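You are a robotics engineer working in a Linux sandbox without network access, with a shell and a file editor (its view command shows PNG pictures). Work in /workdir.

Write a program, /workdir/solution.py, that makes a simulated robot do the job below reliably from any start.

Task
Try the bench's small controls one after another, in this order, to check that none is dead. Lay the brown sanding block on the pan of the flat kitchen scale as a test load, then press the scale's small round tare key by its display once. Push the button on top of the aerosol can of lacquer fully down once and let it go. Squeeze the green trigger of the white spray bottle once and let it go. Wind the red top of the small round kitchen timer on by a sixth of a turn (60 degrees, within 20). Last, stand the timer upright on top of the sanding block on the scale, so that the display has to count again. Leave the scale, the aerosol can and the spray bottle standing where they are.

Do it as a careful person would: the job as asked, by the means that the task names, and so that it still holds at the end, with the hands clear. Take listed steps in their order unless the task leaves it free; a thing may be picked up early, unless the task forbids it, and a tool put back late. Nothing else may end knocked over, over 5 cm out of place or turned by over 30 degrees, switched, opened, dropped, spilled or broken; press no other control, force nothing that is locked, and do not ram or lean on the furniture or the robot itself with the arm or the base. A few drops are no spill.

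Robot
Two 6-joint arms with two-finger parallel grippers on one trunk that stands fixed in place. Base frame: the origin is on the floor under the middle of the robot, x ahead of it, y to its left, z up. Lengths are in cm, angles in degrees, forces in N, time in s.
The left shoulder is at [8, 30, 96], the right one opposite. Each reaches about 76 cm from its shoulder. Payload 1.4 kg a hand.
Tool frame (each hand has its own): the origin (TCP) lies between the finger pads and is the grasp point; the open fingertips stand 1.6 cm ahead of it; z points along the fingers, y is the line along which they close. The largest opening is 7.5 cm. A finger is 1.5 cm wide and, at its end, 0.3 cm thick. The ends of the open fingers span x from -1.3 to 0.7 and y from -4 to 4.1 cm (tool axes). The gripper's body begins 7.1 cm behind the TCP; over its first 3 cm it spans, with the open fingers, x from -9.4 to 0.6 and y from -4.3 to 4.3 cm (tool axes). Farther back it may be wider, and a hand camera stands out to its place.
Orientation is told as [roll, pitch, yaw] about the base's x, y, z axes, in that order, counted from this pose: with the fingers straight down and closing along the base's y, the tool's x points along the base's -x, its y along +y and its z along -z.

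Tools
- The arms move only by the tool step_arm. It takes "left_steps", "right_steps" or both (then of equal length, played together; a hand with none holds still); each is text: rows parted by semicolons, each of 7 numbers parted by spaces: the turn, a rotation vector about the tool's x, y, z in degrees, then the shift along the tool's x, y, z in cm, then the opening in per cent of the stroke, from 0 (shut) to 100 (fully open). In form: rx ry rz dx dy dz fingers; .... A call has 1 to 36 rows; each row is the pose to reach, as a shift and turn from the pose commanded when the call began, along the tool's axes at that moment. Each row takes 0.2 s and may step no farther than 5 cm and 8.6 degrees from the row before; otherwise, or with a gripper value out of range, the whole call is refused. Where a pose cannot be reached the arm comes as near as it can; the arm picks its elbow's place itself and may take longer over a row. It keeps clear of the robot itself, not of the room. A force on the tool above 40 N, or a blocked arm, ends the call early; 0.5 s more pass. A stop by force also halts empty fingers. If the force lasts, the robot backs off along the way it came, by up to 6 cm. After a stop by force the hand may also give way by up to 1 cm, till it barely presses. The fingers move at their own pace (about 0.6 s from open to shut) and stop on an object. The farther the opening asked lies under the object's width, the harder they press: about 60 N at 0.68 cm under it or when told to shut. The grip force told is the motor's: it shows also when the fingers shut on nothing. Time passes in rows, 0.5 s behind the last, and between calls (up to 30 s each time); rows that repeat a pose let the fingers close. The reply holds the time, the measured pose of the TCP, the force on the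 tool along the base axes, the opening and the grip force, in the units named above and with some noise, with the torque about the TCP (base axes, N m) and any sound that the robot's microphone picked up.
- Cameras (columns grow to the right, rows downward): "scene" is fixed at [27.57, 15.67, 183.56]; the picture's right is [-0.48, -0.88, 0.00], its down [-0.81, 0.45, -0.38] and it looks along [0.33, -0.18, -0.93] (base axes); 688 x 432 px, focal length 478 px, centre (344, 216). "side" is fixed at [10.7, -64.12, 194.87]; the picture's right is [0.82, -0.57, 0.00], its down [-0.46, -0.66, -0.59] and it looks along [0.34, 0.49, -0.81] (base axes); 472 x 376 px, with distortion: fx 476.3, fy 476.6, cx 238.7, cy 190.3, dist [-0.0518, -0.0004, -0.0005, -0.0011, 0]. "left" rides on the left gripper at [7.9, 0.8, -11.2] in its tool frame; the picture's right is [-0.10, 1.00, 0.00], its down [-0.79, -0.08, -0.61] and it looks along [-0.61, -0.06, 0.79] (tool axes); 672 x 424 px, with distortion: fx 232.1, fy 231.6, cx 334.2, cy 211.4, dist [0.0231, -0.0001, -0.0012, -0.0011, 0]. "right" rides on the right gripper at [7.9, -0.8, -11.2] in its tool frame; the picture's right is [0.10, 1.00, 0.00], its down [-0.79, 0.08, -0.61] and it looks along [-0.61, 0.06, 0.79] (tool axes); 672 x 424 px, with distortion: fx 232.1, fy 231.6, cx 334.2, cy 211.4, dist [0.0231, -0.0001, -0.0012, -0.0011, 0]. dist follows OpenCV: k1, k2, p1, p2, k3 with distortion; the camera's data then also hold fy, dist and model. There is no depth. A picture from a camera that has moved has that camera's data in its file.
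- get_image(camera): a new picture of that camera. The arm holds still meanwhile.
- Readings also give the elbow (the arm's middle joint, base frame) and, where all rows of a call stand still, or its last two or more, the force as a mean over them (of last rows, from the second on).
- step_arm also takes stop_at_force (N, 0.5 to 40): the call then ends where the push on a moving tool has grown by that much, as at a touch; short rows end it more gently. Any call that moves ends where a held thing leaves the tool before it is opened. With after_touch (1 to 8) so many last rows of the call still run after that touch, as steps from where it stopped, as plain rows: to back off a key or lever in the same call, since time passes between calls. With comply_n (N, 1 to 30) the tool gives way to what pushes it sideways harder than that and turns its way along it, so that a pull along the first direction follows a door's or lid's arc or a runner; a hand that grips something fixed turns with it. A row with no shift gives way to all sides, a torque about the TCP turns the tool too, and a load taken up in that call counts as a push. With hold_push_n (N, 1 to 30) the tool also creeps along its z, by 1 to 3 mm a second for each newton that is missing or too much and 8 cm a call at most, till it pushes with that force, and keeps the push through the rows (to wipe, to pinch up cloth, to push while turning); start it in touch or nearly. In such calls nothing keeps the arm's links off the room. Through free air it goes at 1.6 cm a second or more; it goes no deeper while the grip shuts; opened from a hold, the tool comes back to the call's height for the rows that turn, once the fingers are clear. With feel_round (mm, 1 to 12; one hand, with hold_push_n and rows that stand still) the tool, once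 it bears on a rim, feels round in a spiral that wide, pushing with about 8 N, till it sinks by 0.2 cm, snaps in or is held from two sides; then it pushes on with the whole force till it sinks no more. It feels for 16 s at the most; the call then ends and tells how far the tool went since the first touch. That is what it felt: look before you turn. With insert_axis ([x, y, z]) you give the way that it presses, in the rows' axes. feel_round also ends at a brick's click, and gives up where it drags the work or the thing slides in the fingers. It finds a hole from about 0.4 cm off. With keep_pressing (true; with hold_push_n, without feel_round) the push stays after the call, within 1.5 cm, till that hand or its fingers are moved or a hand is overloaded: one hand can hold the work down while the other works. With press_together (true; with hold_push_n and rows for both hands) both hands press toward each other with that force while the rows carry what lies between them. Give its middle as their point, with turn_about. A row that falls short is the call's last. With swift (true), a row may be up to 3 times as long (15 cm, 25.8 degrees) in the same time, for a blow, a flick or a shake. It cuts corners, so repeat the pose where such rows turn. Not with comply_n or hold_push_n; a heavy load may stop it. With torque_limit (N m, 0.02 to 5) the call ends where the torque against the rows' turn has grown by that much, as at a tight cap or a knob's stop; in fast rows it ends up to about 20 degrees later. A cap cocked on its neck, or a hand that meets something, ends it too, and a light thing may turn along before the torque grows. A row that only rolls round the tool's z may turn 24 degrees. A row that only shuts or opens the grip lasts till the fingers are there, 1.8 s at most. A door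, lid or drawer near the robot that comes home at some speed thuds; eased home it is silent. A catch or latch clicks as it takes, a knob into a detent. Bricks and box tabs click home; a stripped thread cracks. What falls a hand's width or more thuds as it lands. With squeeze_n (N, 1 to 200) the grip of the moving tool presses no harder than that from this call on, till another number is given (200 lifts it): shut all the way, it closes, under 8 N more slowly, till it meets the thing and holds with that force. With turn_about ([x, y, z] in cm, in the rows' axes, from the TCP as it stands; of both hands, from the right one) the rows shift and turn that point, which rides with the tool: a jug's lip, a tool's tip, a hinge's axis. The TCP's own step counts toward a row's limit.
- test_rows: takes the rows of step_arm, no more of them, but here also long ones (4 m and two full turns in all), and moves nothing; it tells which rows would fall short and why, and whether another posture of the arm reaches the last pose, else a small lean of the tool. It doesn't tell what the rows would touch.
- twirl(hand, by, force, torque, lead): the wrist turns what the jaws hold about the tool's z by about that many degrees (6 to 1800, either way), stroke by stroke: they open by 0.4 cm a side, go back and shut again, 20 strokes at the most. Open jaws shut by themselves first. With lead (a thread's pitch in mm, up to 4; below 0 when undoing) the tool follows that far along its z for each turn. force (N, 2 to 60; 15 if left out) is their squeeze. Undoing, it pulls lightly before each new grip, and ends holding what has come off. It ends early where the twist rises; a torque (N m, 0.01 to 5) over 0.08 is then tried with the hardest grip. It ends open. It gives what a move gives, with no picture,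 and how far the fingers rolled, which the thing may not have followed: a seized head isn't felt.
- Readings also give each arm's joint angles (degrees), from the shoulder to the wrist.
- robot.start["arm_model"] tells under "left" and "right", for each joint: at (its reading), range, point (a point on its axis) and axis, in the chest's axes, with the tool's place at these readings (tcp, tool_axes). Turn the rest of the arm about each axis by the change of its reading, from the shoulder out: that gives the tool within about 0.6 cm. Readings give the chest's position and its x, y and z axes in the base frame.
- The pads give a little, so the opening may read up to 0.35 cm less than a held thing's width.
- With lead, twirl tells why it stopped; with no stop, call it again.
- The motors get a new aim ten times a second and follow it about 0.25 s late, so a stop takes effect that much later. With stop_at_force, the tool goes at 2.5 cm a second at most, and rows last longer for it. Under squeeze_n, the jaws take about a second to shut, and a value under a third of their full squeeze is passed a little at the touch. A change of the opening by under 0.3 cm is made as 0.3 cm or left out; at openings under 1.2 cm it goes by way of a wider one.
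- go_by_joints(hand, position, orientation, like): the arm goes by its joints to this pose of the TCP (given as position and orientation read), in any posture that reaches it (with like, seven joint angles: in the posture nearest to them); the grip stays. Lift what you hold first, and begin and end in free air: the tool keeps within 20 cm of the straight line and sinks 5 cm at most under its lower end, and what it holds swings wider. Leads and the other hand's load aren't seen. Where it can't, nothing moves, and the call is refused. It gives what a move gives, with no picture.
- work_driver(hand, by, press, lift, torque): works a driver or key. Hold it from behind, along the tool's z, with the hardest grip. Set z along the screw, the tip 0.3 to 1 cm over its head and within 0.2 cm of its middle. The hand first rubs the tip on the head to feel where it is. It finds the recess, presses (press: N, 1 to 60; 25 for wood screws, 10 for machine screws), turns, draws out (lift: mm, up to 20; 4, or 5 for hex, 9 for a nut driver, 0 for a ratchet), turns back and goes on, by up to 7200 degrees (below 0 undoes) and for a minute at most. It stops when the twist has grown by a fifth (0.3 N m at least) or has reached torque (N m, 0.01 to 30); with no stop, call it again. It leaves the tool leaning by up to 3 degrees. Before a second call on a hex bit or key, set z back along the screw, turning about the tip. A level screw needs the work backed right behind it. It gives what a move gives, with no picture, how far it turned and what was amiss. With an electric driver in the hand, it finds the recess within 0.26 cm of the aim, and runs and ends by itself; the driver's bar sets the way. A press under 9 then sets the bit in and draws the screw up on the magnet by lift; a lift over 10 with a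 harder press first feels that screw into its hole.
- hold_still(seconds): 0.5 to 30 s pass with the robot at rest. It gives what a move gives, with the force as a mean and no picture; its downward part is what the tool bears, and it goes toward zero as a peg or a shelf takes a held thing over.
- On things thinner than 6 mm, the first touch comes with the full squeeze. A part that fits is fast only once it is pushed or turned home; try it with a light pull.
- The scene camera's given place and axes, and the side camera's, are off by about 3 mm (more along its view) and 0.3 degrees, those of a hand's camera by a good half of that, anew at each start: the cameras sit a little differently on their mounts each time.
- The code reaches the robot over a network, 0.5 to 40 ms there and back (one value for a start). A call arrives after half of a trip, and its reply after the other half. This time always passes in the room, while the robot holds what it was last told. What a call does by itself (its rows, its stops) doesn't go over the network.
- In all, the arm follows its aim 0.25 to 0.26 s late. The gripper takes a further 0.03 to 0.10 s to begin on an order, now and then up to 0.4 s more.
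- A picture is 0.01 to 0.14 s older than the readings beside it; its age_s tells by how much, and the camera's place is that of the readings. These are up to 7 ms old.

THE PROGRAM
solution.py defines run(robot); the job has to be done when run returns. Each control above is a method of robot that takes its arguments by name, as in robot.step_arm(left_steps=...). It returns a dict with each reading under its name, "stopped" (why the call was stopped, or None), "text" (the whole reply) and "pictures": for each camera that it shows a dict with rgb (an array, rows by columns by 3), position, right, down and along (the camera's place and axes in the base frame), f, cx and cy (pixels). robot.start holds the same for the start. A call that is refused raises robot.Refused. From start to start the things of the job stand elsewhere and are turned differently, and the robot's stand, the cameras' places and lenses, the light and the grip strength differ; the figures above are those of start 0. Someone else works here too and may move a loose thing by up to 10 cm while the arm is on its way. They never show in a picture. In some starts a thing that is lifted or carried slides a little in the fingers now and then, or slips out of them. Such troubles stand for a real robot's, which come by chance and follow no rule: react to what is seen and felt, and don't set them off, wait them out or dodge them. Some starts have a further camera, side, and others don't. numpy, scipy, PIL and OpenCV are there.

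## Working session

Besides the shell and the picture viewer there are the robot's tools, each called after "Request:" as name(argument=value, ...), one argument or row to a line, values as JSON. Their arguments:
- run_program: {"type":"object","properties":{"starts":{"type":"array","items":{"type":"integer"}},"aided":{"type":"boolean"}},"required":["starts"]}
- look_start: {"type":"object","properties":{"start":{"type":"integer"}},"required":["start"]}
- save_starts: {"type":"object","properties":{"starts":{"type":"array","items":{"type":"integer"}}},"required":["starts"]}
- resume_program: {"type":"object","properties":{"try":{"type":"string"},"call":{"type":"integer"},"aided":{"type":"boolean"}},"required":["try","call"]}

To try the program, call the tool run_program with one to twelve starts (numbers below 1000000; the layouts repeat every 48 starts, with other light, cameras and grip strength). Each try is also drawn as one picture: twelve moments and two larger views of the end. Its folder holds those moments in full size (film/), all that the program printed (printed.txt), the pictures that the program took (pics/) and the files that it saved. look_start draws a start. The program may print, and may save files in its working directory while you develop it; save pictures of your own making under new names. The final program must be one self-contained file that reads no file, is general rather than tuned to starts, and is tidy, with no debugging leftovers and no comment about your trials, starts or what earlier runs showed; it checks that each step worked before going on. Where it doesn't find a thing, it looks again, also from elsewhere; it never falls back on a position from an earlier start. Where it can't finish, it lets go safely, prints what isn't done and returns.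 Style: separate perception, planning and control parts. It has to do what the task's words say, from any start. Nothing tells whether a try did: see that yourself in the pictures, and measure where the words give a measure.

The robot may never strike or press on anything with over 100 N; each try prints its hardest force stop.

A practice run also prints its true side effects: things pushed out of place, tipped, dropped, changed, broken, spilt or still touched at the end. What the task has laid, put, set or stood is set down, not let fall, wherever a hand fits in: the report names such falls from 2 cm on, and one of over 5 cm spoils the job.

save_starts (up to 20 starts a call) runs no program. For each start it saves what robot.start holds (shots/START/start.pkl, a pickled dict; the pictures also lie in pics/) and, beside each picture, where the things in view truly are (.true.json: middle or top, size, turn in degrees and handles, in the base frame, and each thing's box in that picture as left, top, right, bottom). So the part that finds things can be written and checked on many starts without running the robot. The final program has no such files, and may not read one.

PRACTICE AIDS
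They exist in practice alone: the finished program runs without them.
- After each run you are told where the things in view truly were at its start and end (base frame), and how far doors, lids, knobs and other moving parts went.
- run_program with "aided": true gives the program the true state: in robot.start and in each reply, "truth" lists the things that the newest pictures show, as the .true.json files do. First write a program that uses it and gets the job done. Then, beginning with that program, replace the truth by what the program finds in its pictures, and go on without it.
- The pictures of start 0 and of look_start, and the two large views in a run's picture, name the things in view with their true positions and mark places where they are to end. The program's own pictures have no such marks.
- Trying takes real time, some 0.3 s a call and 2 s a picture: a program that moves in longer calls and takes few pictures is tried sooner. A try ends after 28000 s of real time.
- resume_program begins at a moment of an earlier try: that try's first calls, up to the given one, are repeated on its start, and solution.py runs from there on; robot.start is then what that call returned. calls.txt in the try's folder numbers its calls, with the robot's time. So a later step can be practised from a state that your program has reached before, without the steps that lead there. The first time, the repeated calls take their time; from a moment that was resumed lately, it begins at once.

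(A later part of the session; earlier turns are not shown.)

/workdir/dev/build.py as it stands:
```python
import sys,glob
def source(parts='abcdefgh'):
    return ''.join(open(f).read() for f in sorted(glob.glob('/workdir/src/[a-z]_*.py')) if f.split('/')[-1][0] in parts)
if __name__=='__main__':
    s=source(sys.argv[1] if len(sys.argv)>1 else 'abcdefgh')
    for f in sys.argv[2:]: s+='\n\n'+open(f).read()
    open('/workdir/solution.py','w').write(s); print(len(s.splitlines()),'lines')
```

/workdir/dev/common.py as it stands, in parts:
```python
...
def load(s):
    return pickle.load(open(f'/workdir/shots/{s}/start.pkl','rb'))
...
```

```bash
cd /workdir; cp -r src src_v3; python3 dev/build.py abcdefgh dev/wrap.py; cat dev/lib.py; cat dev/sum.py
```

```text
1802 lines
import sys; sys.path.insert(0,'/workdir/dev')
from common import *
import common
from build import source
exec(compile(source(),'solution','exec'))
np.set_printoptions(precision=2,suppress=True,linewidth=200)
def lean_of(a): return np.degrees(np.arccos(np.clip(a[2,2],-1,1)))
NAMES={'block':('sanding block',0),'timer':('kitchen timer',-90),'scale':('kitchen scale',90),'can':('lacquer spray can',90),'bottle':('spray bottle',-90),'stamp':('rubber stamp',90)}
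def true_places(things):
    if not isinstance(things,dict): things={t['name']:t for t in things}
    out={}
    for n,(k,dy) in NAMES.items():
        if k in things:
            t=things[k]; out[n]=standing([*t['centre'][:2],t['foot_top_z'][0]],t['yaw']+dy)@pose([0,.35*(n=='bottle'),0])
    return out
class View(View):
    def __init__(s,p,camera=None,balls=np.empty((0,4))):
        super().__init__(p,camera_of(p) if camera is None else camera,balls); s.rgb=p['rgb']
def draw(view,places,S=2,rgb=None,label=False):
    im=cv2.resize(view.rgb if rgb is None else rgb,None,fx=S,fy=S,interpolation=cv2.INTER_CUBIC)
    for n,p in places.items():
        c=Contour(view,n,p,places)
        if not len(c.points): continue
        off,st=c.search(3)
        for uv,o,s in zip((view.project(c.points)+.5)*S-.5,off,st):
            cv2.circle(im,tuple((uv*16).astype(int)),10,(0,255,0) if s>.3 and abs(o)<1.5 else (255,0,255),-1,cv2.LINE_AA,4)
        if label: cv2.putText(im,'%s %.2f'%(n,c.support()),tuple((view.project(c.points).mean(0)*S).astype(int)+10),0,.45,(0,0,255),1)
    return im
def hand_views(n):
    L=runlog(n); last={}
    for i,(name,kw,o) in enumerate(L):
        if not o: continue
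        last.update({k:v for k,v in o.items() if k!='pictures'})
        for c,p in o.get('pictures',{}).items(): yield i,c,p,dict(last)
def robot_balls(arms,o):
    out=[]
    for h in HANDS:
        c,r=arms[h].balls(np.array(o[h+'_joint angles'])[Arm.JOINTS],o[h+'_opening']); out.append(np.c_[c[0],r])
    return np.concatenate(out)
def in_reach(P): return np.min([np.linalg.norm(P[:,:2]-[8,y],axis=1) for y in(30,-30)],0)<76
def states(run):
    import pickle
    n,s=run.split(':'); d='/workdir/runs/%03d_start%s'%(int(n),s); L=pickle.load(open(d+'/log.pkl','rb')); return L,pickle.load(open(d+'/states.pkl','rb'))
def restore(L,S):
    class Stub:
        start=L[0][2]; k=S['i']-1
        def get_image(s,camera):
            for j in list(range(S['i'],len(L))):
                if L[j][0]!='get_image': break
                if camera in L[j][2]['pictures']: return L[j][2]
            raise KeyError(camera)
    r=Stub(); hands={}
    for n,d in S['hands'].items():
        h=Hand.__new__(Hand); h.name,h.readings,h.arm=n,d['readings'],Arm(r.start,n); h.arm.offsets,h.arm.doubt=d['offsets'],d['doubt'].copy(); h.arm.shift=d.get('shift',np.zeros(3)); h.load=d['load'] and Load(*d['load']); hands[n]=h
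    E=Eyes.__new__(Eyes); E.robot,E.hands,E.places,E.mounts=r,hands,dict(S['places']),S['mounts']; E.fixed=[c for c in('scene','side') if c in r.start['pictures']]
    return E
import sys,glob,re
for r in sys.argv[1:]:
  for d in sorted(glob.glob('/workdir/runs/%03d_start*'%int(r))):
    L=open(d+'/out.txt').read().splitlines(); out=[]
    for l in L:
        w=l.split()
        if len(w)<3: out.append(l[:150]); continue
        k=w[2]
        if 'DONE' in l: out.append('<%s %s>'%(k[:9],w[0].split('.')[0]))
        elif k=='HEARD': out.append('%s(%s)'%(' '.join(w[3:]),w[1]))
        elif k=='PEAK': out.append('PEAK'+' '.join(w[3:]))
        elif k in('STOP','REFUSED','TROUBLE'): out.append('\n   !! '+l[:170]+'\n   ')
        elif k=='look' and w[3]=='NO': out.append('NO:%s%s'%(w[4][:2],w[1]))
        elif k=='search' and float(w[0])>5: out.append('s:%s'%(w[3][:2]+('?' if 'NOT' in l else '')))
        elif k=='dial': out.append('d%s'%('-' if w[3]=='None' else w[3].split('.')[0]+('/'+w[-4].split('.')[0] if len(w)>5 else '')))
        elif not w[1].startswith('#'): out.append('\n'+l[:150])
    print(d.split('/')[-1],' '.join(out))
```

Request:
run_program(
  starts=[60,61,62,63,64,65,66,67,68,69,70,94],
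  aided=true,
)

```text
start 60: the program ran to its end; ended at 295 s after 143 calls; force stops 0; side effects: none; picture: runs/034_start60/film.png
truly, at the start (base frame, cm): sanding block middle [48.0, 19.0, 81.5], turned -90.0 degrees; kitchen scale pan top [56.8, 5.0, 81.8], turned -90.0 degrees; kitchen scale tare button middle [46.4, -0.5, 81.9], slid to -0.0 (shut 0.0, open 0.2); lacquer spray button middle [65.0, -13.0, 99.2], slid to -0.0 (shut 0.0, open 0.3); spray bottle trigger middle [50.0, -24.9, 102.5], turned to -0.0 degrees (shut 0.0, open 20.0); dial middle [62.5, 28.3, 84.8], turned to 0.0 degrees (shut 0.0, open 355.0); kitchen timer middle [62.5, 28.3, 81.7], turned 61.0 degrees; rubber stamp middle [48.0, 30.0, 83.9], turned -90.0 degrees; spray bottle middle [50.0, -21.3, 93.5], turned 90.0 degrees; kitchen scale middle [55.0, 5.0, 80.9], turned -90.0 degrees; right table drawer middle [61.1, 4.5, 70.1], slid to 0.0 (shut 0.0, open 32.0); middle table drawer middle [61.1, 55.0, 70.1], slid to 0.0 (shut 0.0, open 32.0); lacquer spray can middle [65.0, -13.0, 89.0], turned -90.0 degrees
truly, at the end (base frame, cm): sanding block middle [56.9, 4.9, 83.3], turned -41.0 degrees; kitchen scale pan top [56.8, 5.0, 81.8], turned -90.0 degrees; kitchen scale tare button middle [46.4, -0.5, 81.9], slid to -0.0 (shut 0.0, open 0.2); lacquer spray button middle [65.0, -13.0, 99.2], slid to -0.0 (shut 0.0, open 0.3); spray bottle trigger middle [49.9, -25.2, 102.5], turned to -0.0 degrees (shut 0.0, open 20.0); dial middle [56.9, 5.1, 89.6], turned to 64.6 degrees (shut 0.0, open 355.0); kitchen timer middle [56.9, 5.1, 86.5], turned -58.0 degrees; spray bottle middle [49.9, -21.5, 93.5], turned 90.0 degrees; rubber stamp middle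 [48.0, 30.0, 83.9], turned -90.0 degrees; lacquer spray can middle [65.0, -13.0, 89.0], turned -90.0 degrees
truly, parts that move: kitchen scale tare button slides from 0 (shut) to 2 (open) mm: -0 at the start, -0 to 2 on the way, -0 at the end; lacquer spray button slides from 0 (shut) to 3 (open) mm: -0 at the start, -0 to -0 on the way, -0 at the end; spray bottle trigger turns from 0 (shut) to 20 (open) degrees: -0 at the start, -0 to 20 on the way, -0 at the end; dial turns from 0 (shut) to 355 (open) degrees: 0 at the start, 0 to 67.7 on the way, 64.6 at the end; right table drawer slides from 0 (shut) to 320 (open) mm: 0 at the start, 0 to 0 on the way, 0 at the end; middle table drawer slides from 0 (shut) to 320 (open) mm: 0 at the start, 0 to 0 on the way, 0 at the end
All steps are done. The dial was read at 66 degrees.

start 61: the program ran to its end; ended at 272 s after 146 calls; force stops 0; side effects: none; picture: runs/034_start61/film.png
truly, at the start (base frame, cm): sanding block middle [45.8, 10.2, 81.5], turned -172.0 degrees; kitchen scale pan top [51.8, -5.0, 81.8], turned -90.0 degrees; kitchen scale tare button middle [41.4, -10.5, 81.9], slid to -0.0 (shut 0.0, open 0.2); lacquer spray button middle [60.0, -23.0, 99.2], slid to -0.0 (shut 0.0, open 0.3); spray bottle trigger middle [45.0, -34.9, 102.5], turned to -0.0 degrees (shut 0.0, open 20.0); dial middle [58.4, 26.0, 84.8], turned to 0.0 degrees (shut 0.0, open 355.0); kitchen timer middle [58.4, 26.0, 81.7], turned -75.0 degrees; rubber stamp middle [43.0, 20.0, 83.9], turned -90.0 degrees; spray bottle middle [45.0, -31.3, 93.5], turned 90.0 degrees; middle table drawer middle [56.1, 45.0, 70.1], slid to 0.0 (shut 0.0, open 32.0); kitchen scale middle [50.0, -5.0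, 80.9], turned -90.0 degrees; lacquer spray can middle [60.0, -23.0, 89.0], turned -90.0 degrees; right table drawer middle [56.1, -5.5, 70.1], slid to 0.0 (shut 0.0, open 32.0); paint can key middle [65.0, 54.8, 80.3], turned -78.0 degrees
truly, at the end (base frame, cm): sanding block middle [52.2, -5.0, 83.3], turned -170.0 degrees; kitchen scale pan top [51.8, -5.0, 81.8], turned -90.0 degrees; kitchen scale tare button middle [41.4, -10.5, 81.9], slid to -0.0 (shut 0.0, open 0.2); lacquer spray button middle [60.0, -23.0, 99.2], slid to -0.0 (shut 0.0, open 0.3); spray bottle trigger middle [44.2, -34.7, 102.5], turned to -0.0 degrees (shut 0.0, open 20.0); dial middle [52.0, -5.2, 89.6], turned to 62.4 degrees (shut 0.0, open 355.0); kitchen timer middle [52.0, -5.2, 86.5], turned -79.0 degrees; spray bottle middle [44.8, -31.1, 93.5], turned 81.0 degrees; rubber stamp middle [43.0, 20.0, 83.9], turned -90.0 degrees; lacquer spray can middle [60.0, -23.0, 89.0], turned -90.0 degrees
truly, parts that move: kitchen scale tare button slides from 0 (shut) to 2 (open) mm: -0 at the start, -0 to 2 on the way, -0 at the end; lacquer spray button slides from 0 (shut) to 3 (open) mm: -0 at the start, -0 to -0 on the way, -0 at the end; spray bottle trigger turns from 0 (shut) to 20 (open) degrees: -0 at the start, -0 to 20 on the way, -0 at the end; dial turns from 0 (shut) to 355 (open) degrees: 0 at the start, 0 to 67.3 on the way, 62.4 at the end; middle table drawer slides from 0 (shut) to 320 (open) mm: 0 at the start, 0 to 0 on the way, 0 at the end; right table drawer slides from 0 (shut) to 320 (open) mm: 0 at the start, 0 to 0 on the way, 0 at the end
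All steps are done. The dial was read at 64 degrees.

start 62: the program ran to its end; ended at 367 s after 174 calls; force stops 0; side effects: none; picture: runs/034_start62/film.png
truly, at the start (base frame, cm): sanding block middle [43.0, 14.0, 81.5], turned -90.0 degrees; kitchen scale pan top [51.8, 0.0, 81.8], turned -90.0 degrees; kitchen scale tare button middle [41.4, -5.5, 81.9], slid to -0.0 (shut 0.0, open 0.2); lacquer spray button middle [60.0, -18.0, 99.2], slid to -0.0 (shut 0.0, open 0.3); spray bottle trigger middle [45.0, -29.9, 102.5], turned to -0.0 degrees (shut 0.0, open 20.0); dial middle [57.0, 20.6, 84.8], turned to 0.0 degrees (shut 0.0, open 355.0); kitchen timer middle [57.0, 20.6, 81.7], turned -152.0 degrees; rubber stamp middle [43.0, 25.0, 83.9], turned -90.0 degrees; spray bottle middle [45.0, -26.3, 93.5], turned 90.0 degrees; middle table drawer middle [56.1, 50.0, 70.1], slid to 0.0 (shut 0.0, open 32.0); lacquer spray can middle [60.0, -18.0, 89.0], turned -90.0 degrees; kitchen scale middle [50.0, 0.0, 80.9], turned -90.0 degrees; right table drawer middle [56.1, -0.5, 70.1], slid to 0.0 (shut 0.0, open 32.0); paint can key middle [65.0, 59.8, 80.3], turned -78.0 degrees
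truly, at the end (base frame, cm): sanding block middle [52.0, 0.2, 83.3], turned -90.0 degrees; kitchen scale pan top [51.8, 0.0, 81.8], turned -90.0 degrees; kitchen scale tare button middle [41.4, -5.5, 81.9], slid to -0.0 (shut 0.0, open 0.2); lacquer spray button middle [60.0, -18.0, 99.2], slid to -0.0 (shut 0.0, open 0.3); spray bottle trigger middle [44.9, -29.9, 102.5], turned to -0.0 degrees (shut 0.0, open 20.0); dial middle [51.9, -0.1, 89.6], turned to 62.3 degrees (shut 0.0, open 355.0); kitchen timer middle [51.9, -0.1, 86.5], turned -7.0 degrees; spray bottle middle [44.9, -26.2, 93.5], turned 91.0 degrees; rubber stamp middle [43.0, 25.0, 83.9], turned -90.0 degrees; lacquer spray can middle [60.0, -18.0, 89.0], turned -90.0 degrees
truly, parts that move: kitchen scale tare button slides from 0 (shut) to 2 (open) mm: -0 at the start, -0 to 2 on the way, -0 at the end; lacquer spray button slides from 0 (shut) to 3 (open) mm: -0 at the start, -0 to -0 on the way, -0 at the end; spray bottle trigger turns from 0 (shut) to 20 (open) degrees: -0 at the start, -0 to 20 on the way, -0 at the end; dial turns from 0 (shut) to 355 (open) degrees: 0 at the start, 0 to 67.3 on the way, 62.3 at the end; middle table drawer slides from 0 (shut) to 320 (open) mm: 0 at the start, 0 to 0 on the way, 0 at the end; right table drawer slides from 0 (shut) to 320 (open) mm: 0 at the start, 0 to 0 on the way, 0 at the end
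All steps are done. The dial was read at 65 degrees.

start 63: the program ran to its end; ended at 287 s after 126 calls; force stops 0; side effects: none; picture: runs/034_start63/film.png
truly, at the start (base frame, cm): sanding block middle [46.2, 20.0, 81.5], turned 176.0 degrees; kitchen scale pan top [51.8, 5.0, 81.8], turned -90.0 degrees; kitchen scale tare button middle [41.4, -0.5, 81.9], slid to -0.0 (shut 0.0, open 0.2); lacquer spray button middle [60.0, -13.0, 99.2], slid to -0.0 (shut 0.0, open 0.3); spray bottle trigger middle [45.0, -24.9, 102.5], turned to -0.0 degrees (shut 0.0, open 20.0); dial middle [60.7, 27.2, 84.8], turned to 0.0 degrees (shut 0.0, open 355.0); kitchen timer middle [60.7, 27.2, 81.7], turned 56.0 degrees; rubber stamp middle [43.0, 30.0, 83.9], turned -90.0 degrees; spray bottle middle [45.0, -21.3, 93.5], turned 90.0 degrees; lacquer spray can middle [60.0, -13.0, 89.0], turned -90.0 degrees; kitchen scale middle [50.0, 5.0, 80.9], turned -90.0 degrees; right table drawer middle [56.1, 4.5, 70.1], slid to 0.0 (shut 0.0, open 32.0); middle table drawer middle [56.1, 55.0, 70.1], slid to 0.0 (shut 0.0, open 32.0)
truly, at the end (base frame, cm): sanding block middle [51.8, 4.9, 83.3], turned 171.0 degrees; kitchen scale pan top [51.8, 5.0, 81.8], turned -90.0 degrees; kitchen scale tare button middle [41.4, -0.5, 81.9], slid to -0.0 (shut 0.0, open 0.2); lacquer spray button middle [60.0, -13.0, 99.2], slid to -0.0 (shut 0.0, open 0.3); spray bottle trigger middle [45.2, -25.3, 102.5], turned to -0.0 degrees (shut 0.0, open 20.0); dial middle [51.8, 4.9, 89.6], turned to 62.9 degrees (shut 0.0, open 355.0); kitchen timer middle [51.8, 4.9, 86.5], turned -63.0 degrees; spray bottle middle [45.1, -21.7, 93.5], turned 91.0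 degrees; rubber stamp middle [43.0, 30.0, 83.9], turned -90.0 degrees; lacquer spray can middle [60.0, -13.0, 89.0], turned -90.0 degrees; kitchen scale middle [50.0, 5.0, 80.9], turned -90.0 degrees
truly, parts that move: kitchen scale tare button slides from 0 (shut) to 2 (open) mm: -0 at the start, -0 to 2 on the way, -0 at the end; lacquer spray button slides from 0 (shut) to 3 (open) mm: -0 at the start, -0 to -0 on the way, -0 at the end; spray bottle trigger turns from 0 (shut) to 20 (open) degrees: -0 at the start, -0 to 20 on the way, -0 at the end; dial turns from 0 (shut) to 355 (open) degrees: 0 at the start, 0 to 66.1 on the way, 62.9 at the end; right table drawer slides from 0 (shut) to 320 (open) mm: 0 at the start, 0 to 0 on the way, 0 at the end; middle table drawer slides from 0 (shut) to 320 (open) mm: 0 at the start, 0 to 0 on the way, 0 at the end
All steps are done. The dial was read at 66 degrees.

start 64: the program ran to its end; ended at 244 s after 125 calls; force stops 0; side effects: none; picture: runs/034_start64/film.png
truly, at the start (base frame, cm): sanding block middle [38.6, 10.9, 81.5], turned 19.0 degrees; kitchen scale pan top [51.8, -5.0, 81.8], turned -90.0 degrees; kitchen scale tare button middle [41.4, -10.5, 81.9], slid to -0.0 (shut 0.0, open 0.2); lacquer spray button middle [60.0, -23.0, 99.2], slid to -0.0 (shut 0.0, open 0.3); spray bottle trigger middle [45.0, -34.9, 102.5], turned to -0.0 degrees (shut 0.0, open 20.0); dial middle [58.0, 15.8, 84.8], turned to 0.0 degrees (shut 0.0, open 355.0); kitchen timer middle [58.0, 15.8, 81.7], turned -49.0 degrees; rubber stamp middle [43.0, 20.0, 83.9], turned -90.0 degrees; spray bottle middle [45.0, -31.3, 93.5], turned 90.0 degrees; kitchen scale middle [50.0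, -5.0, 80.9], turned -90.0 degrees; middle table drawer middle [56.1, 45.0, 70.1], slid to 0.0 (shut 0.0, open 32.0); lacquer spray can middle [60.0, -23.0, 89.0], turned -90.0 degrees; right table drawer middle [56.1, -5.5, 70.1], slid to 0.0 (shut 0.0, open 32.0); paint can key middle [65.0, 54.8, 80.3], turned -78.0 degrees
truly, at the end (base frame, cm): sanding block middle [52.1, -4.8, 83.3], turned 21.0 degrees; kitchen scale pan top [51.8, -5.0, 81.8], turned -90.0 degrees; kitchen scale tare button middle [41.4, -10.5, 81.9], slid to -0.0 (shut 0.0, open 0.2); lacquer spray button middle [60.0, -23.0, 99.2], slid to -0.0 (shut 0.0, open 0.3); spray bottle trigger middle [45.0, -35.1, 102.5], turned to -0.0 degrees (shut 0.0, open 20.0); dial middle [51.7, -4.6, 89.6], turned to 60.7 degrees (shut 0.0, open 355.0); kitchen timer middle [51.7, -4.6, 86.5], turned -49.0 degrees; spray bottle middle [45.0, -31.5, 93.5], turned 90.0 degrees; rubber stamp middle [43.0, 20.0, 83.9], turned -90.0 degrees; lacquer spray can middle [60.0, -23.0, 89.0], turned -90.0 degrees; kitchen scale middle [50.0, -5.0, 80.9], turned -90.0 degrees
truly, parts that move: kitchen scale tare button slides from 0 (shut) to 2 (open) mm: -0 at the start, -0 to 2 on the way, -0 at the end; lacquer spray button slides from 0 (shut) to 3 (open) mm: -0 at the start, -0 to -0 on the way, -0 at the end; spray bottle trigger turns from 0 (shut) to 20 (open) degrees: -0 at the start, -0 to 20 on the way, -0 at the end; dial turns from 0 (shut) to 355 (open) degrees: 0 at the start, 0 to 65.8 on the way, 60.7 at the end; middle table drawer slides from 0 (shut) to 320 (open) mm: 0 at the start, 0 to 0 on the way, 0 at the end; right table drawer slides from 0 (shut) to 320 (open) mm: 0 at the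 start, 0 to 0 on the way, 0 at the end
All steps are done. The dial was read at 64 degrees.

start 65: the program ran to its end; ended at 303 s after 152 calls; force stops 0; side effects: none; picture: runs/034_start65/film.png
truly, at the start (base frame, cm): sanding block middle [50.9, 16.1, 81.5], turned -174.0 degrees; kitchen scale pan top [61.8, 0.0, 81.8], turned -90.0 degrees; kitchen scale tare button middle [51.4, -5.5, 81.9], slid to -0.0 (shut 0.0, open 0.2); lacquer spray button middle [70.0, -18.0, 99.2], slid to -0.0 (shut 0.0, open 0.3); spray bottle trigger middle [55.0, -29.9, 102.5], turned to -0.0 degrees (shut 0.0, open 20.0); dial middle [67.6, 30.1, 84.8], turned to 0.0 degrees (shut 0.0, open 355.0); kitchen timer middle [67.6, 30.1, 81.7], turned 8.0 degrees; rubber stamp middle [53.0, 25.0, 83.9], turned -90.0 degrees; spray bottle middle [55.0, -26.3, 93.5], turned 90.0 degrees; kitchen scale middle [60.0, 0.0, 80.9], turned -90.0 degrees; middle table drawer middle [66.1, 50.0, 70.1], slid to 0.0 (shut 0.0, open 32.0); lacquer spray can middle [70.0, -18.0, 89.0], turned -90.0 degrees
truly, at the end (base frame, cm): sanding block middle [62.1, -0.3, 83.3], turned 169.0 degrees; kitchen scale pan top [61.8, 0.0, 81.8], turned -90.0 degrees; kitchen scale tare button middle [51.4, -5.5, 81.9], slid to -0.0 (shut 0.0, open 0.2); lacquer spray button middle [70.0, -18.0, 99.2], slid to -0.0 (shut 0.0, open 0.3); spray bottle trigger middle [55.1, -30.0, 102.5], turned to -0.0 degrees (shut 0.0, open 20.0); dial middle [62.0, -0.3, 89.6], turned to 61.7 degrees (shut 0.0, open 355.0); kitchen timer middle [62.0, -0.3, 86.5], turned -64.0 degrees; spray bottle middle [55.0, -26.3, 93.5], turned 91.0 degrees; rubber stamp middle [53.0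, 25.0, 83.9], turned -90.0 degrees
truly, parts that move: kitchen scale tare button slides from 0 (shut) to 2 (open) mm: -0 at the start, -0 to 2 on the way, -0 at the end; lacquer spray button slides from 0 (shut) to 3 (open) mm: -0 at the start, -0 to -0 on the way, -0 at the end; spray bottle trigger turns from 0 (shut) to 20 (open) degrees: -0 at the start, -0 to 20 on the way, -0 at the end; dial turns from 0 (shut) to 355 (open) degrees: 0 at the start, 0 to 66.8 on the way, 61.7 at the end; middle table drawer slides from 0 (shut) to 320 (open) mm: 0 at the start, 0 to 0 on the way, 0 at the end; right table drawer slides from 0 (shut) to 320 (open) mm: 0 at the start, 0 to 0 on the way, 0 at the end
All steps are done. The dial was read at 67 degrees.

start 66: the program ran to its end; ended at 245 s after 120 calls; force stops 0; side effects: none; picture: runs/034_start66/film.png
truly, at the start (base frame, cm): sanding block middle [48.0, 14.0, 81.5], turned -90.0 degrees; kitchen scale pan top [56.8, 0.0, 81.8], turned -90.0 degrees; kitchen scale tare button middle [46.4, -5.5, 81.9], slid to -0.0 (shut 0.0, open 0.2); lacquer spray button middle [65.0, -18.0, 99.2], slid to -0.0 (shut 0.0, open 0.3); spray bottle trigger middle [50.0, -29.9, 102.5], turned to -0.0 degrees (shut 0.0, open 20.0); dial middle [61.9, 24.5, 84.8], turned to 0.0 degrees (shut 0.0, open 355.0); kitchen timer middle [61.9, 24.5, 81.7], turned -72.0 degrees; rubber stamp middle [48.0, 25.0, 83.9], turned -90.0 degrees; spray bottle middle [50.0, -26.3, 93.5], turned 90.0 degrees; middle table drawer middle [61.1, 50.0, 70.1], slid to 0.0 (shut 0.0, open 32.0); kitchen scale middle [55.0, 0.0, 80.9], turned -90.0 degrees; lacquer spray can middle [65.0, -18.0, 89.0], turned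 -90.0 degrees; right table drawer middle [61.1, -0.5, 70.1], slid to 0.0 (shut 0.0, open 32.0); paint can key middle [70.0, 59.8, 80.3], turned -78.0 degrees
truly, at the end (base frame, cm): sanding block middle [57.0, -0.4, 83.3], turned -41.0 degrees; kitchen scale pan top [56.8, 0.0, 81.8], turned -90.0 degrees; kitchen scale tare button middle [46.4, -5.5, 81.9], slid to -0.0 (shut 0.0, open 0.2); lacquer spray button middle [65.0, -18.0, 99.2], slid to -0.0 (shut 0.0, open 0.3); spray bottle trigger middle [49.9, -30.1, 102.5], turned to -0.0 degrees (shut 0.0, open 20.0); dial middle [57.4, -0.4, 89.6], turned to 54.1 degrees (shut 0.0, open 355.0); kitchen timer middle [57.4, -0.4, 86.5], turned -76.0 degrees; spray bottle middle [49.9, -26.4, 93.5], turned 90.0 degrees; rubber stamp middle [48.0, 25.0, 83.9], turned -90.0 degrees; lacquer spray can middle [65.0, -18.0, 89.0], turned -90.0 degrees
truly, parts that move: kitchen scale tare button slides from 0 (shut) to 2 (open) mm: -0 at the start, -0 to 2 on the way, -0 at the end; lacquer spray button slides from 0 (shut) to 3 (open) mm: -0 at the start, -0 to -0 on the way, -0 at the end; spray bottle trigger turns from 0 (shut) to 20 (open) degrees: -0 at the start, -0 to 20 on the way, -0 at the end; dial turns from 0 (shut) to 355 (open) degrees: 0 at the start, 0 to 66.3 on the way, 54.1 at the end; middle table drawer slides from 0 (shut) to 320 (open) mm: 0 at the start, 0 to 0 on the way, 0 at the end; right table drawer slides from 0 (shut) to 320 (open) mm: 0 at the start, 0 to 0 on the way, 0 at the end
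All steps are done. The dial was read at 64 degrees.

start 67: the program ran to its end; ended at 346 s after 175 calls; force stops 0; side effects: none; picture: runs/034_start67/film.png
truly, at the start (base frame, cm): sanding block middle [48.0, 14.0, 81.5], turned -90.0 degrees; kitchen scale pan top [56.8, 0.0, 81.8], turned -90.0 degrees; kitchen scale tare button middle [46.4, -5.5, 81.9], slid to -0.0 (shut 0.0, open 0.2); lacquer spray button middle [65.0, -18.0, 99.2], slid to -0.0 (shut 0.0, open 0.3); spray bottle trigger middle [50.0, -29.9, 102.5], turned to -0.0 degrees (shut 0.0, open 20.0); dial middle [68.4, 14.9, 84.8], turned to 0.0 degrees (shut 0.0, open 355.0); kitchen timer middle [68.4, 14.9, 81.7], turned 125.0 degrees; rubber stamp middle [48.0, 25.0, 83.9], turned -90.0 degrees; spray bottle middle [50.0, -26.3, 93.5], turned 90.0 degrees; middle table drawer middle [61.1, 50.0, 70.1], slid to 0.0 (shut 0.0, open 32.0); kitchen scale middle [55.0, 0.0, 80.9], turned -90.0 degrees; lacquer spray can middle [65.0, -18.0, 89.0], turned -90.0 degrees; right table drawer middle [61.1, -0.5, 70.1], slid to 0.0 (shut 0.0, open 32.0); paint can key middle [70.0, 59.8, 80.3], turned -78.0 degrees
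truly, at the end (base frame, cm): sanding block middle [57.1, 0.0, 83.3], turned -100.0 degrees; kitchen scale pan top [56.8, 0.0, 81.8], turned -90.0 degrees; kitchen scale tare button middle [46.4, -5.5, 81.9], slid to -0.0 (shut 0.0, open 0.2); lacquer spray button middle [65.0, -18.0, 99.2], slid to -0.0 (shut 0.0, open 0.3); spray bottle trigger middle [49.9, -29.9, 102.5], turned to -0.0 degrees (shut 0.0, open 20.0); dial middle [57.0, 0.0, 89.6], turned to 62.9 degrees (shut 0.0, open 355.0); kitchen timer middle [57.0, 0.0, 86.5], turned -72.0 degrees; spray bottle middle [50.0, -26.2, 93.5], turned 89.0 degrees; rubber stamp middle [48.0, 25.0, 83.9], turned -90.0 degrees; lacquer spray can middle [65.0, -18.0, 89.0], turned -90.0 degrees
truly, parts that move: kitchen scale tare button slides from 0 (shut) to 2 (open) mm: -0 at the start, -0 to 2 on the way, -0 at the end; lacquer spray button slides from 0 (shut) to 3 (open) mm: -0 at the start, -0 to -0 on the way, -0 at the end; spray bottle trigger turns from 0 (shut) to 20 (open) degrees: -0 at the start, -0 to 20 on the way, -0 at the end; dial turns from 0 (shut) to 355 (open) degrees: 0 at the start, 0 to 67 on the way, 62.9 at the end; middle table drawer slides from 0 (shut) to 320 (open) mm: 0 at the start, 0 to 0 on the way, 0 at the end; right table drawer slides from 0 (shut) to 320 (open) mm: 0 at the start, 0 to 0 on the way, 0 at the end
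All steps are done. The dial was read at 65 degrees.

start 68: the program ran to its end; ended at 273 s after 130 calls; force stops 0; side effects: none; picture: runs/034_start68/film.png
truly, at the start (base frame, cm): sanding block middle [48.2, 15.7, 81.5], turned 176.0 degrees; kitchen scale pan top [56.8, 0.0, 81.8], turned -90.0 degrees; kitchen scale tare button middle [46.4, -5.5, 81.9], slid to -0.0 (shut 0.0, open 0.2); lacquer spray button middle [65.0, -18.0, 99.2], slid to -0.0 (shut 0.0, open 0.3); spray bottle trigger middle [50.0, -29.9, 102.5], turned to -0.0 degrees (shut 0.0, open 20.0); dial middle [60.2, 17.6, 84.8], turned to 0.0 degrees (shut 0.0, open 355.0); kitchen timer middle [60.2, 17.6, 81.7], turned 34.0 degrees; rubber stamp middle [48.0, 25.0, 83.9], turned -90.0 degrees; spray bottle middle [50.0, -26.3, 93.5], turned 90.0 degrees; kitchen scale middle [55.0, 0.0, 80.9], turned -90.0 degrees; middle table drawer middle [61.1, 50.0, 70.1], slid to 0.0 (shut 0.0, open 32.0); lacquer spray can middle [65.0, -18.0, 89.0], turned -90.0 degrees; right table drawer middle [61.1, -0.5, 70.1], slid to 0.0 (shut 0.0, open 32.0); paint can key middle [70.0, 59.8, 80.3], turned -78.0 degrees
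truly, at the end (base frame, cm): sanding block middle [57.2, 0.0, 83.3], turned 170.0 degrees; kitchen scale pan top [56.8, 0.0, 81.8], turned -90.0 degrees; kitchen scale tare button middle [46.4, -5.5, 81.9], slid to -0.0 (shut 0.0, open 0.2); lacquer spray button middle [65.0, -18.0, 99.2], slid to -0.0 (shut 0.0, open 0.3); spray bottle trigger middle [49.8, -29.8, 102.5], turned to -0.0 degrees (shut 0.0, open 20.0); dial middle [56.7, 0.0, 89.6], turned to 63.0 degrees (shut 0.0, open 355.0); kitchen timer middle [56.7, 0.0, 86.5], turned -70.0 degrees; spray bottle middle [49.9, -26.1, 93.5], turned 88.0 degrees; rubber stamp middle [48.0, 25.0, 83.9], turned -90.0 degrees; lacquer spray can middle [65.0, -18.0, 89.0], turned -90.0 degrees
truly, parts that move: kitchen scale tare button slides from 0 (shut) to 2 (open) mm: -0 at the start, -0 to 2 on the way, -0 at the end; lacquer spray button slides from 0 (shut) to 3 (open) mm: -0 at the start, -0 to -0 on the way, -0 at the end; spray bottle trigger turns from 0 (shut) to 20 (open) degrees: -0 at the start, -0 to 20 on the way, -0 at the end; dial turns from 0 (shut) to 355 (open) degrees: 0 at the start, 0 to 66.4 on the way, 63 at the end; middle table drawer slides from 0 (shut) to 320 (open) mm: 0 at the start, 0 to 0 on the way, 0 at the end; right table drawer slides from 0 (shut) to 320 (open) mm: 0 at the start, 0 to 0 on the way, 0 at the end
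All steps are done. The dial was read at 66 degrees.

start 69: the program ran to its end; ended at 247 s after 112 calls; force stops 0; side effects: none; picture: runs/034_start69/film.png
truly, at the start (base frame, cm): sanding block middle [43.0, 14.0, 81.5], turned -90.0 degrees; kitchen scale pan top [51.8, 0.0, 81.8], turned -90.0 degrees; kitchen scale tare button middle [41.4, -5.5, 81.9], slid to -0.0 (shut 0.0, open 0.2); lacquer spray button middle [60.0, -18.0, 99.2], slid to -0.0 (shut 0.0, open 0.3); spray bottle trigger middle [45.2, -30.0, 102.5], turned to -0.0 degrees (shut 0.0, open 20.0); dial middle [59.2, 27.6, 84.8], turned to 0.0 degrees (shut 0.0, open 355.0); kitchen timer middle [59.2, 27.6, 81.7], turned -100.0 degrees; rubber stamp middle [43.0, 25.0, 83.9], turned -90.0 degrees; spray bottle middle [45.0, -26.3, 93.5], turned 93.0 degrees; lacquer spray can middle [60.0, -18.0, 89.0], turned -90.0 degrees; middle table drawer middle [56.1, 50.0, 70.1], slid to 0.0 (shut 0.0, open 32.0); kitchen scale middle [50.0, 0.0, 80.9], turned -90.0 degrees; right table drawer middle [56.1, -0.5, 70.1], slid to 0.0 (shut 0.0, open 32.0); paint can key middle [65.0, 59.8, 80.3], turned -78.0 degrees
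truly, at the end (base frame, cm): sanding block middle [51.8, 0.3, 83.3], turned -90.0 degrees; kitchen scale pan top [51.8, 0.0, 81.8], turned -90.0 degrees; kitchen scale tare button middle [41.4, -5.5, 81.9], slid to -0.0 (shut 0.0, open 0.2); lacquer spray button middle [60.0, -18.0, 99.2], slid to -0.0 (shut 0.0, open 0.3); spray bottle trigger middle [44.7, -29.8, 102.5], turned to -0.0 degrees (shut 0.0, open 20.0); dial middle [51.6, 0.3, 89.6], turned to 62.2 degrees (shut 0.0, open 355.0); kitchen timer middle [51.6, 0.3, 86.5], turned -100.0 degrees; spray bottle middle [44.8, -26.1, 93.5], turned 88.0 degrees; rubber stamp middle [43.0, 25.0, 83.9], turned -90.0 degrees; lacquer spray can middle [60.0, -18.0, 89.0], turned -90.0 degrees
truly, parts that move: kitchen scale tare button slides from 0 (shut) to 2 (open) mm: -0 at the start, -0 to 2 on the way, -0 at the end; lacquer spray button slides from 0 (shut) to 3 (open) mm: -0 at the start, -0 to -0 on the way, -0 at the end; spray bottle trigger turns from 0 (shut) to 20 (open) degrees: -0 at the start, -0 to 20 on the way, -0 at the end; dial turns from 0 (shut) to 355 (open) degrees: 0 at the start, 0 to 65.5 on the way, 62.2 at the end; middle table drawer slides from 0 (shut) to 320 (open) mm: 0 at the start, 0 to 0 on the way, 0 at the end; right table drawer slides from 0 (shut) to 320 (open) mm: 0 at the start, 0 to 0 on the way, 0 at the end
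All steps are done. The dial was read at 65 degrees.

start 70: the program ran to its end; ended at 226 s after 107 calls; force stops 0; side effects: none; picture: runs/034_start70/film.png
truly, at the start (base frame, cm): sanding block middle [48.4, 9.5, 81.5], turned 8.0 degrees; kitchen scale pan top [61.8, -5.0, 81.8], turned -90.0 degrees; kitchen scale tare button middle [51.4, -10.5, 81.9], slid to -0.0 (shut 0.0, open 0.2); lacquer spray button middle [70.0, -23.0, 99.2], slid to -0.0 (shut 0.0, open 0.3); spray bottle trigger middle [55.0, -34.9, 102.5], turned to -0.0 degrees (shut 0.0, open 20.0); dial middle [67.2, 23.1, 84.8], turned to 0.0 degrees (shut 0.0, open 355.0); kitchen timer middle [67.2, 23.1, 81.7], turned -127.0 degrees; rubber stamp middle [53.0, 20.0, 83.9], turned -90.0 degrees; spray bottle middle [55.0, -31.3, 93.5], turned 90.0 degrees; middle table drawer middle [66.1, 45.0, 70.1], slid to 0.0 (shut 0.0, open 32.0); kitchen scale middle [60.0, -5.0, 80.9], turned -90.0 degrees; lacquer spray can middle [70.0, -23.0, 89.0], turned -90.0 degrees; paint can key middle [75.0, 54.8, 80.3], turned -78.0 degrees
truly, at the end (base frame, cm): sanding block middle [62.1, -5.1, 83.3], turned 19.0 degrees; kitchen scale pan top [61.8, -5.0, 81.8], turned -90.0 degrees; kitchen scale tare button middle [51.4, -10.5, 81.9], slid to -0.0 (shut 0.0, open 0.2); lacquer spray button middle [70.0, -23.0, 99.2], slid to -0.0 (shut 0.0, open 0.3); spray bottle trigger middle [55.0, -35.1, 102.5], turned to -0.0 degrees (shut 0.0, open 20.0); dial middle [62.1, -4.9, 89.6], turned to 65.1 degrees (shut 0.0, open 355.0); kitchen timer middle [62.1, -4.9, 86.5], turned -129.0 degrees; spray bottle middle [55.0, -31.5, 93.5], turned 90.0 degrees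; rubber stamp middle [53.0, 20.0, 83.9], turned -90.0 degrees; lacquer spray can middle [70.0, -23.0, 89.0], turned -90.0 degrees
truly, parts that move: kitchen scale tare button slides from 0 (shut) to 2 (open) mm: -0 at the start, -0 to 2 on the way, -0 at the end; lacquer spray button slides from 0 (shut) to 3 (open) mm: -0 at the start, -0 to -0 on the way, -0 at the end; spray bottle trigger turns from 0 (shut) to 20 (open) degrees: -0 at the start, -0 to 20 on the way, -0 at the end; dial turns from 0 (shut) to 355 (open) degrees: 0 at the start, 0 to 68.7 on the way, 65.1 at the end; middle table drawer slides from 0 (shut) to 320 (open) mm: 0 at the start, 0 to 0 on the way, 0 at the end; right table drawer slides from 0 (shut) to 320 (open) mm: 0 at the start, 0 to 0 on the way, 0 at the end
All steps are done. The dial was read at 65 degrees.

start 94: the program ran to its end; ended at 371 s after 176 calls; force stops 0; side effects: none; picture: runs/034_start94/film.png
truly, at the start (base frame, cm): sanding block middle [50.5, 20.2, 81.5], turned -1.0 degrees; kitchen scale pan top [56.8, 5.0, 81.8], turned -90.0 degrees; kitchen scale tare button middle [46.4, -0.5, 81.9], slid to -0.0 (shut 0.0, open 0.2); lacquer spray button middle [65.0, -13.0, 99.2], slid to -0.0 (shut 0.0, open 0.3); spray bottle trigger middle [50.0, -24.9, 102.5], turned to -0.0 degrees (shut 0.0, open 20.0); dial middle [67.5, 31.0, 84.8], turned to 0.0 degrees (shut 0.0, open 355.0); kitchen timer middle [67.5, 31.0, 81.7], turned -138.0 degrees; rubber stamp middle [48.0, 30.0, 83.9], turned -90.0 degrees; spray bottle middle [50.0, -21.3, 93.5], turned 90.0 degrees; kitchen scale middle [55.0, 5.0, 80.9], turned -90.0 degrees; middle table drawer middle [61.1,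 55.0, 70.1], slid to 0.0 (shut 0.0, open 32.0); right table drawer middle [61.1, 4.5, 70.1], slid to 0.0 (shut 0.0, open 32.0); lacquer spray can middle [65.0, -13.0, 89.0], turned -90.0 degrees
truly, at the end (base frame, cm): sanding block middle [56.7, 5.0, 83.3], turned 1.0 degrees; kitchen scale pan top [56.8, 5.0, 81.8], turned -90.0 degrees; kitchen scale tare button middle [46.4, -0.5, 81.9], slid to -0.0 (shut 0.0, open 0.2); lacquer spray button middle [65.0, -13.0, 99.2], slid to -0.0 (shut 0.0, open 0.3); spray bottle trigger middle [49.9, -25.1, 102.5], turned to -0.0 degrees (shut 0.0, open 20.0); dial middle [56.2, 5.0, 89.6], turned to 63.6 degrees (shut 0.0, open 355.0); kitchen timer middle [56.2, 5.0, 86.5], turned -28.0 degrees; spray bottle middle [50.0, -21.4, 93.5], turned 89.0 degrees; rubber stamp middle [48.0, 30.0, 83.9], turned -90.0 degrees
truly, parts that move: kitchen scale tare button slides from 0 (shut) to 2 (open) mm: -0 at the start, -0 to 2 on the way, -0 at the end; lacquer spray button slides from 0 (shut) to 3 (open) mm: -0 at the start, -0 to -0 on the way, -0 at the end; spray bottle trigger turns from 0 (shut) to 20 (open) degrees: -0 at the start, -0 to 20 on the way, -0 at the end; dial turns from 0 (shut) to 355 (open) degrees: 0 at the start, 0 to 66.9 on the way, 63.6 at the end; middle table drawer slides from 0 (shut) to 320 (open) mm: 0 at the start, 0 to 0 on the way, 0 at the end; right table drawer slides from 0 (shut) to 320 (open) mm: 0 at the start, 0 to 0 on the way, 0 at the end
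All steps are done. The dial was read at 65 degrees.
```

```bash
cd /workdir; cat dev/can.py; ls runs | tr '\n' ' ' | cut -c1-3000; echo; cat > dev/t40.py <<'E'
import glob,pickle,numpy as np
for d in sorted(glob.glob('/workdir/runs/*_start*')):
    try: L=pickle.load(open(d+'/log.pkl','rb'))
    except Exception: continue
    out=[]
    for i,(n,k,o) in enumerate(L):
        if not o: continue
        for t in o.get('truth',[]):
            if t['name']=='lacquer spray button' and abs(t['now'])>.01: out.append((i,t['now'],o.get('right_ft_force'),o.get('heard'),o.get('stopped')))
    if out: print(d[14:],out[:8])
E
python3 dev/t40.py | cut -c1-700
```

```text
_bd=Hand.bear_down
def _bd2(s,tool,pushes,at=None):
    if max(pushes)<15: return _bd(s,tool,pushes,at)
    k=max(i for i,p in enumerate(pushes) if p==max(pushes))+1
    try: _bd(s,tool,pushes[:k],at)
    finally: say('PEAK',s.readings[s.name+'_ft_force'],_TRUTH['lacquer spray button']['now'],change_between(s.arm.poses(s.command+s.arm.offsets)[0],s.pose))
    _bd(s,tool,pushes[k:],at)
Hand.bear_down=_bd2
004_start0 005_start0 006_start0 007_start0 008_start0 009_start0 010_start0 011_start0 012_start0 013_start13 014_start0 014_start23 014_start9 015_start0 016_start0 017_start0 018_start0 019_start0 019_start13 020_start0 021_start0 022_start0 022_start1 022_start2 022_start7 023_start0 023_start1 023_start13 023_start7 024_start12 024_start14 024_start2 024_start20 024_start3 024_start4 024_start5 024_start8 025_start10 025_start11 025_start15 025_start16 025_start17 025_start18 025_start19 025_start21 025_start22 025_start23 025_start6 025_start9 026_start11 026_start21 026_start23 026_start24 026_start25 026_start26 026_start27 026_start28 027_start24 028_start24 029_start24 030_start24 030_start29 030_start30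 030_start31 030_start32 030_start33 030_start34 030_start35 030_start36 030_start37 030_start38 030_start39 031_start28 031_start30 031_start35 031_start39 031_start40 031_start41 031_start42 031_start43 031_start44 031_start45 031_start46 031_start47 032_start28 032_start41 032_start46 033_start28 033_start41 033_start46 034_start60 034_start61 034_start62 034_start63 034_start64 034_start65 034_start66 034_start67 034_start68 034_start69 034_start70 034_start94 

010_start0 [(60, 0.12, [1.3, 0.6, 8.7], 'click', None)]
011_start0 [(11, 0.02, [1.1, -1.0, 5.3], None, None), (12, 0.06, [8.0, 1.6, 8.3], None, None), (13, 0.1, [2.1, -0.2, 7.5], None, None), (42, 0.08, [8.0, 2.0, 8.3], None, None)]
012_start0 [(23, 0.05, [-4.8, -1.3, 6.9], None, None)]
013_start13 [(11, 0.02, [3.7, -0.3, 7.5], None, None), (12, 0.02, None, None, None), (14, 0.03, [-4.4, -0.2, 3.8], 'click', None), (15, 0.17, [4.3, 1.0, 11.0], 'click', None), (16, 0.17, [0.7, 0.2, 9.5], None, None), (17, 0.16, [-4.0, -0.7, 7.9], None, None), (18, 0.25, [3.1, 1.0, 11.5], None, None), (19, 0.25, [-5.2, -0.2, 8.4], None, None)]
017_start0 [(25, 0.03, [-1.1, 0.0, 7.8], None, None)]
018_start0 [(49, 0.05, [-1.4, -1.5, 8.1], None, None), (65, 0.04, [-6.0, -2.0, 7.6], None, None)]
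019_start0 [(36, 0.06, [0.3, -0.5, 7.7], None, None), (52, 0.03, [0.4, 0.0, 6.8], None, None), (53, 0.07, [0.3, 0.0, 7.2], None, None)]
019_start13 [(25, 0.04, [-0.9, -1.2, 8.1], None, None), (26, 0.09, [-1.4, 0.0, 8.2], None, None), (27, 0.13, [-0.1, 1.0, 8.5], 'click', None), (28, 0.16, [-0.3, -0.2, 9.8], None, None), (50, 0.15, [3.7, 1.1, 9.6], 'click', None), (51, 0.09, [-1.2, -0.8, 7.7], None, None), (52, 0.12, [-2.8, -0.7, 7.8], None, None), (53, 0.22, [-0.6, 0.6, 9.1], None, None)]
```

```bash
cd /workdir; python3 dev/sum.py 34 | cut -c1-600; grep -n "bear_down\|HEARD" runs/034_start60/out.txt | cut -c1-250; cat runs/034_start60/calls.txt | sed -n 50,70p | cut -c1-200
```

```text
034_start60 s:bl s:ti s:bl s:ti s:st NO:bl#24 <lay_block 78> click(#49) <press_tar 96> click(#56) <push_can 114> click(#66) <squeeze_t 141> d- d- d- d- d0/1 d- d33/33 d6/67 <wind_time 257> s:bl s:ti <stand_tim 293>
034_start61 s:bl s:ti s:bl s:ti <lay_block 65> click(#42) <press_tar 84> click(#51) <push_can 105> click(#90) <squeeze_t 165> d0/0 d- d33/33 d- d4/66 <wind_time 228> s:bl s:ti <stand_tim 270>
034_start62 s:bl s:ti s:bl s:ti <lay_block 60> click(#40) <press_tar 83> click(#52) <push_can 117> click(#64) <squeeze_t 145> d- d- d- d- d- d- d- d- d1/1 d- d33/33 d- d5/65 <wind_time 326> s:bl s:ti <stand_tim 365>
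034_start63 s:bl s:ti s:bl s:ti <lay_block 59> click(#40) <press_tar 88> click(#49) <push_can 120> click(#57) <squeeze_t 144> d- d- d- d- d0/0 d33/34 d34/33 d6/65 <wind_time 249> s:bl s:ti <stand_tim 285>
034_start64 s:bl s:ti s:bl s:ti s:ca <lay_block 67> click(#46) <press_tar 88> click(#58) <push_can 111> click(#66) <squeeze_t 133> d0/0 d- d35/33 d- d4/64 <wind_time 198> s:bl s:ti <stand_tim 242>
034_start65 s:bl s:ti s:bl s:ti s:ti <lay_block 62> click(#44) <press_tar 93> click(#51) <push_can 112> click(#60) <squeeze_t 135> d- d- d- d- d1/-0 d- d37/35 d- d7/65 <wind_time 258> s:bl s:ti <stand_tim 301>
034_start66 s:bl s:ti s:bl s:ti <lay_block 62> click(#41) <press_tar 88> click(#48) <push_can 107> click(#56) <squeeze_t 129> d0/0 d- d32/32 d- d4/64 <wind_time 206> s:bl s:ti <stand_tim 243>
034_start67 s:bl s:ti s:bl s:ti <lay_block 60> click(#38) <press_tar 80> click(#45) <push_can 98> click(#53) <squeeze_t 120> d- d- d- s:bo d- d- d- d- d- d0/-0 d34/34 d34/32 d5/66 <wind_time 299> s:bl s:ti <stand_tim 344>
034_start68 s:bl s:ti s:bl s:ti <lay_block 60> click(#39) <press_tar 87> click(#47) <push_can 107> click(#55) <squeeze_t 129> d- d- d- d58/0 d1/0 d34/34 d34/33 d6/66 <wind_time 232> s:bl s:ti <stand_tim 271>
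034_start69 s:bl s:ti s:bl s:ti <lay_block 62> click(#41) <press_tar 86> s:bo click(#55) <push_can 125> click(#67) <squeeze_t 155> d1/0 d35/34 d35/33 d5/65 <wind_time 208> s:bl s:ti <stand_tim 245>
034_start70 s:bl s:ti s:bl s:ti <lay_block 65> click(#46) <press_tar 89> click(#53) <push_can 108> click(#61) <squeeze_t 130> d1/0 d36/35 d30/33 d5/68 <wind_time 185> s:bl s:ti <stand_tim 224>
034_start94 s:bl s:ti s:bl s:ti <lay_block 59> click(#40) <press_tar 88> click(#51) <push_can 121> click(#59) <squeeze_t 143> d- d- d- d- d- d- d- d- d- d- d59/-0 d- d31/32 d- d5/65 <wind_time 332> s:bl s:ti <stand_tim 369>
83: 93.1 #49 HEARD click
84: 93.1 #49 bear_down [-0.24 -0.02 -0.31  0.03  0.37 -0.18] F [0.6, -1.9, 7.4] T bl[56.9, 4.9, 83.3]|-41,0 ti[62.5, 28.3, 81.7]|61,0 0.0 0.2 -0.0 -0.0
97:111.6 #56 HEARD click
98:111.6 #56 bear_down [ 0.02 -0.1  -0.27 -0.38  0.03 -0.4 ] F [-3.5, 2.9, 2.3] T bl[56.9, 4.9, 83.3]|-41,0 ti[62.5, 28.3, 81.7]|61,0 0.0 -0.0 -0.0 -0.0
115:135.8 #66 HEARD click
50 96.4 s step_arm
51 101.2 s step_arm
52 101.3 s get_image
53 103.0 s step_arm
54 105.9 s step_arm
55 105.9 s get_image
56 111.6 s step_arm
57 114.9 s step_arm
58 122.1 s step_arm
59 126.3 s step_arm
60 126.3 s get_image
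61 128.0 s step_arm
62 131.1 s step_arm
63 131.2 s get_image
64 132.7 s step_arm
65 132.7 s get_image
66 135.8 s step_arm
67 137.9 s step_arm
68 141.3 s step_arm
69 145.5 s step_arm
70 150.8 s step_arm
```

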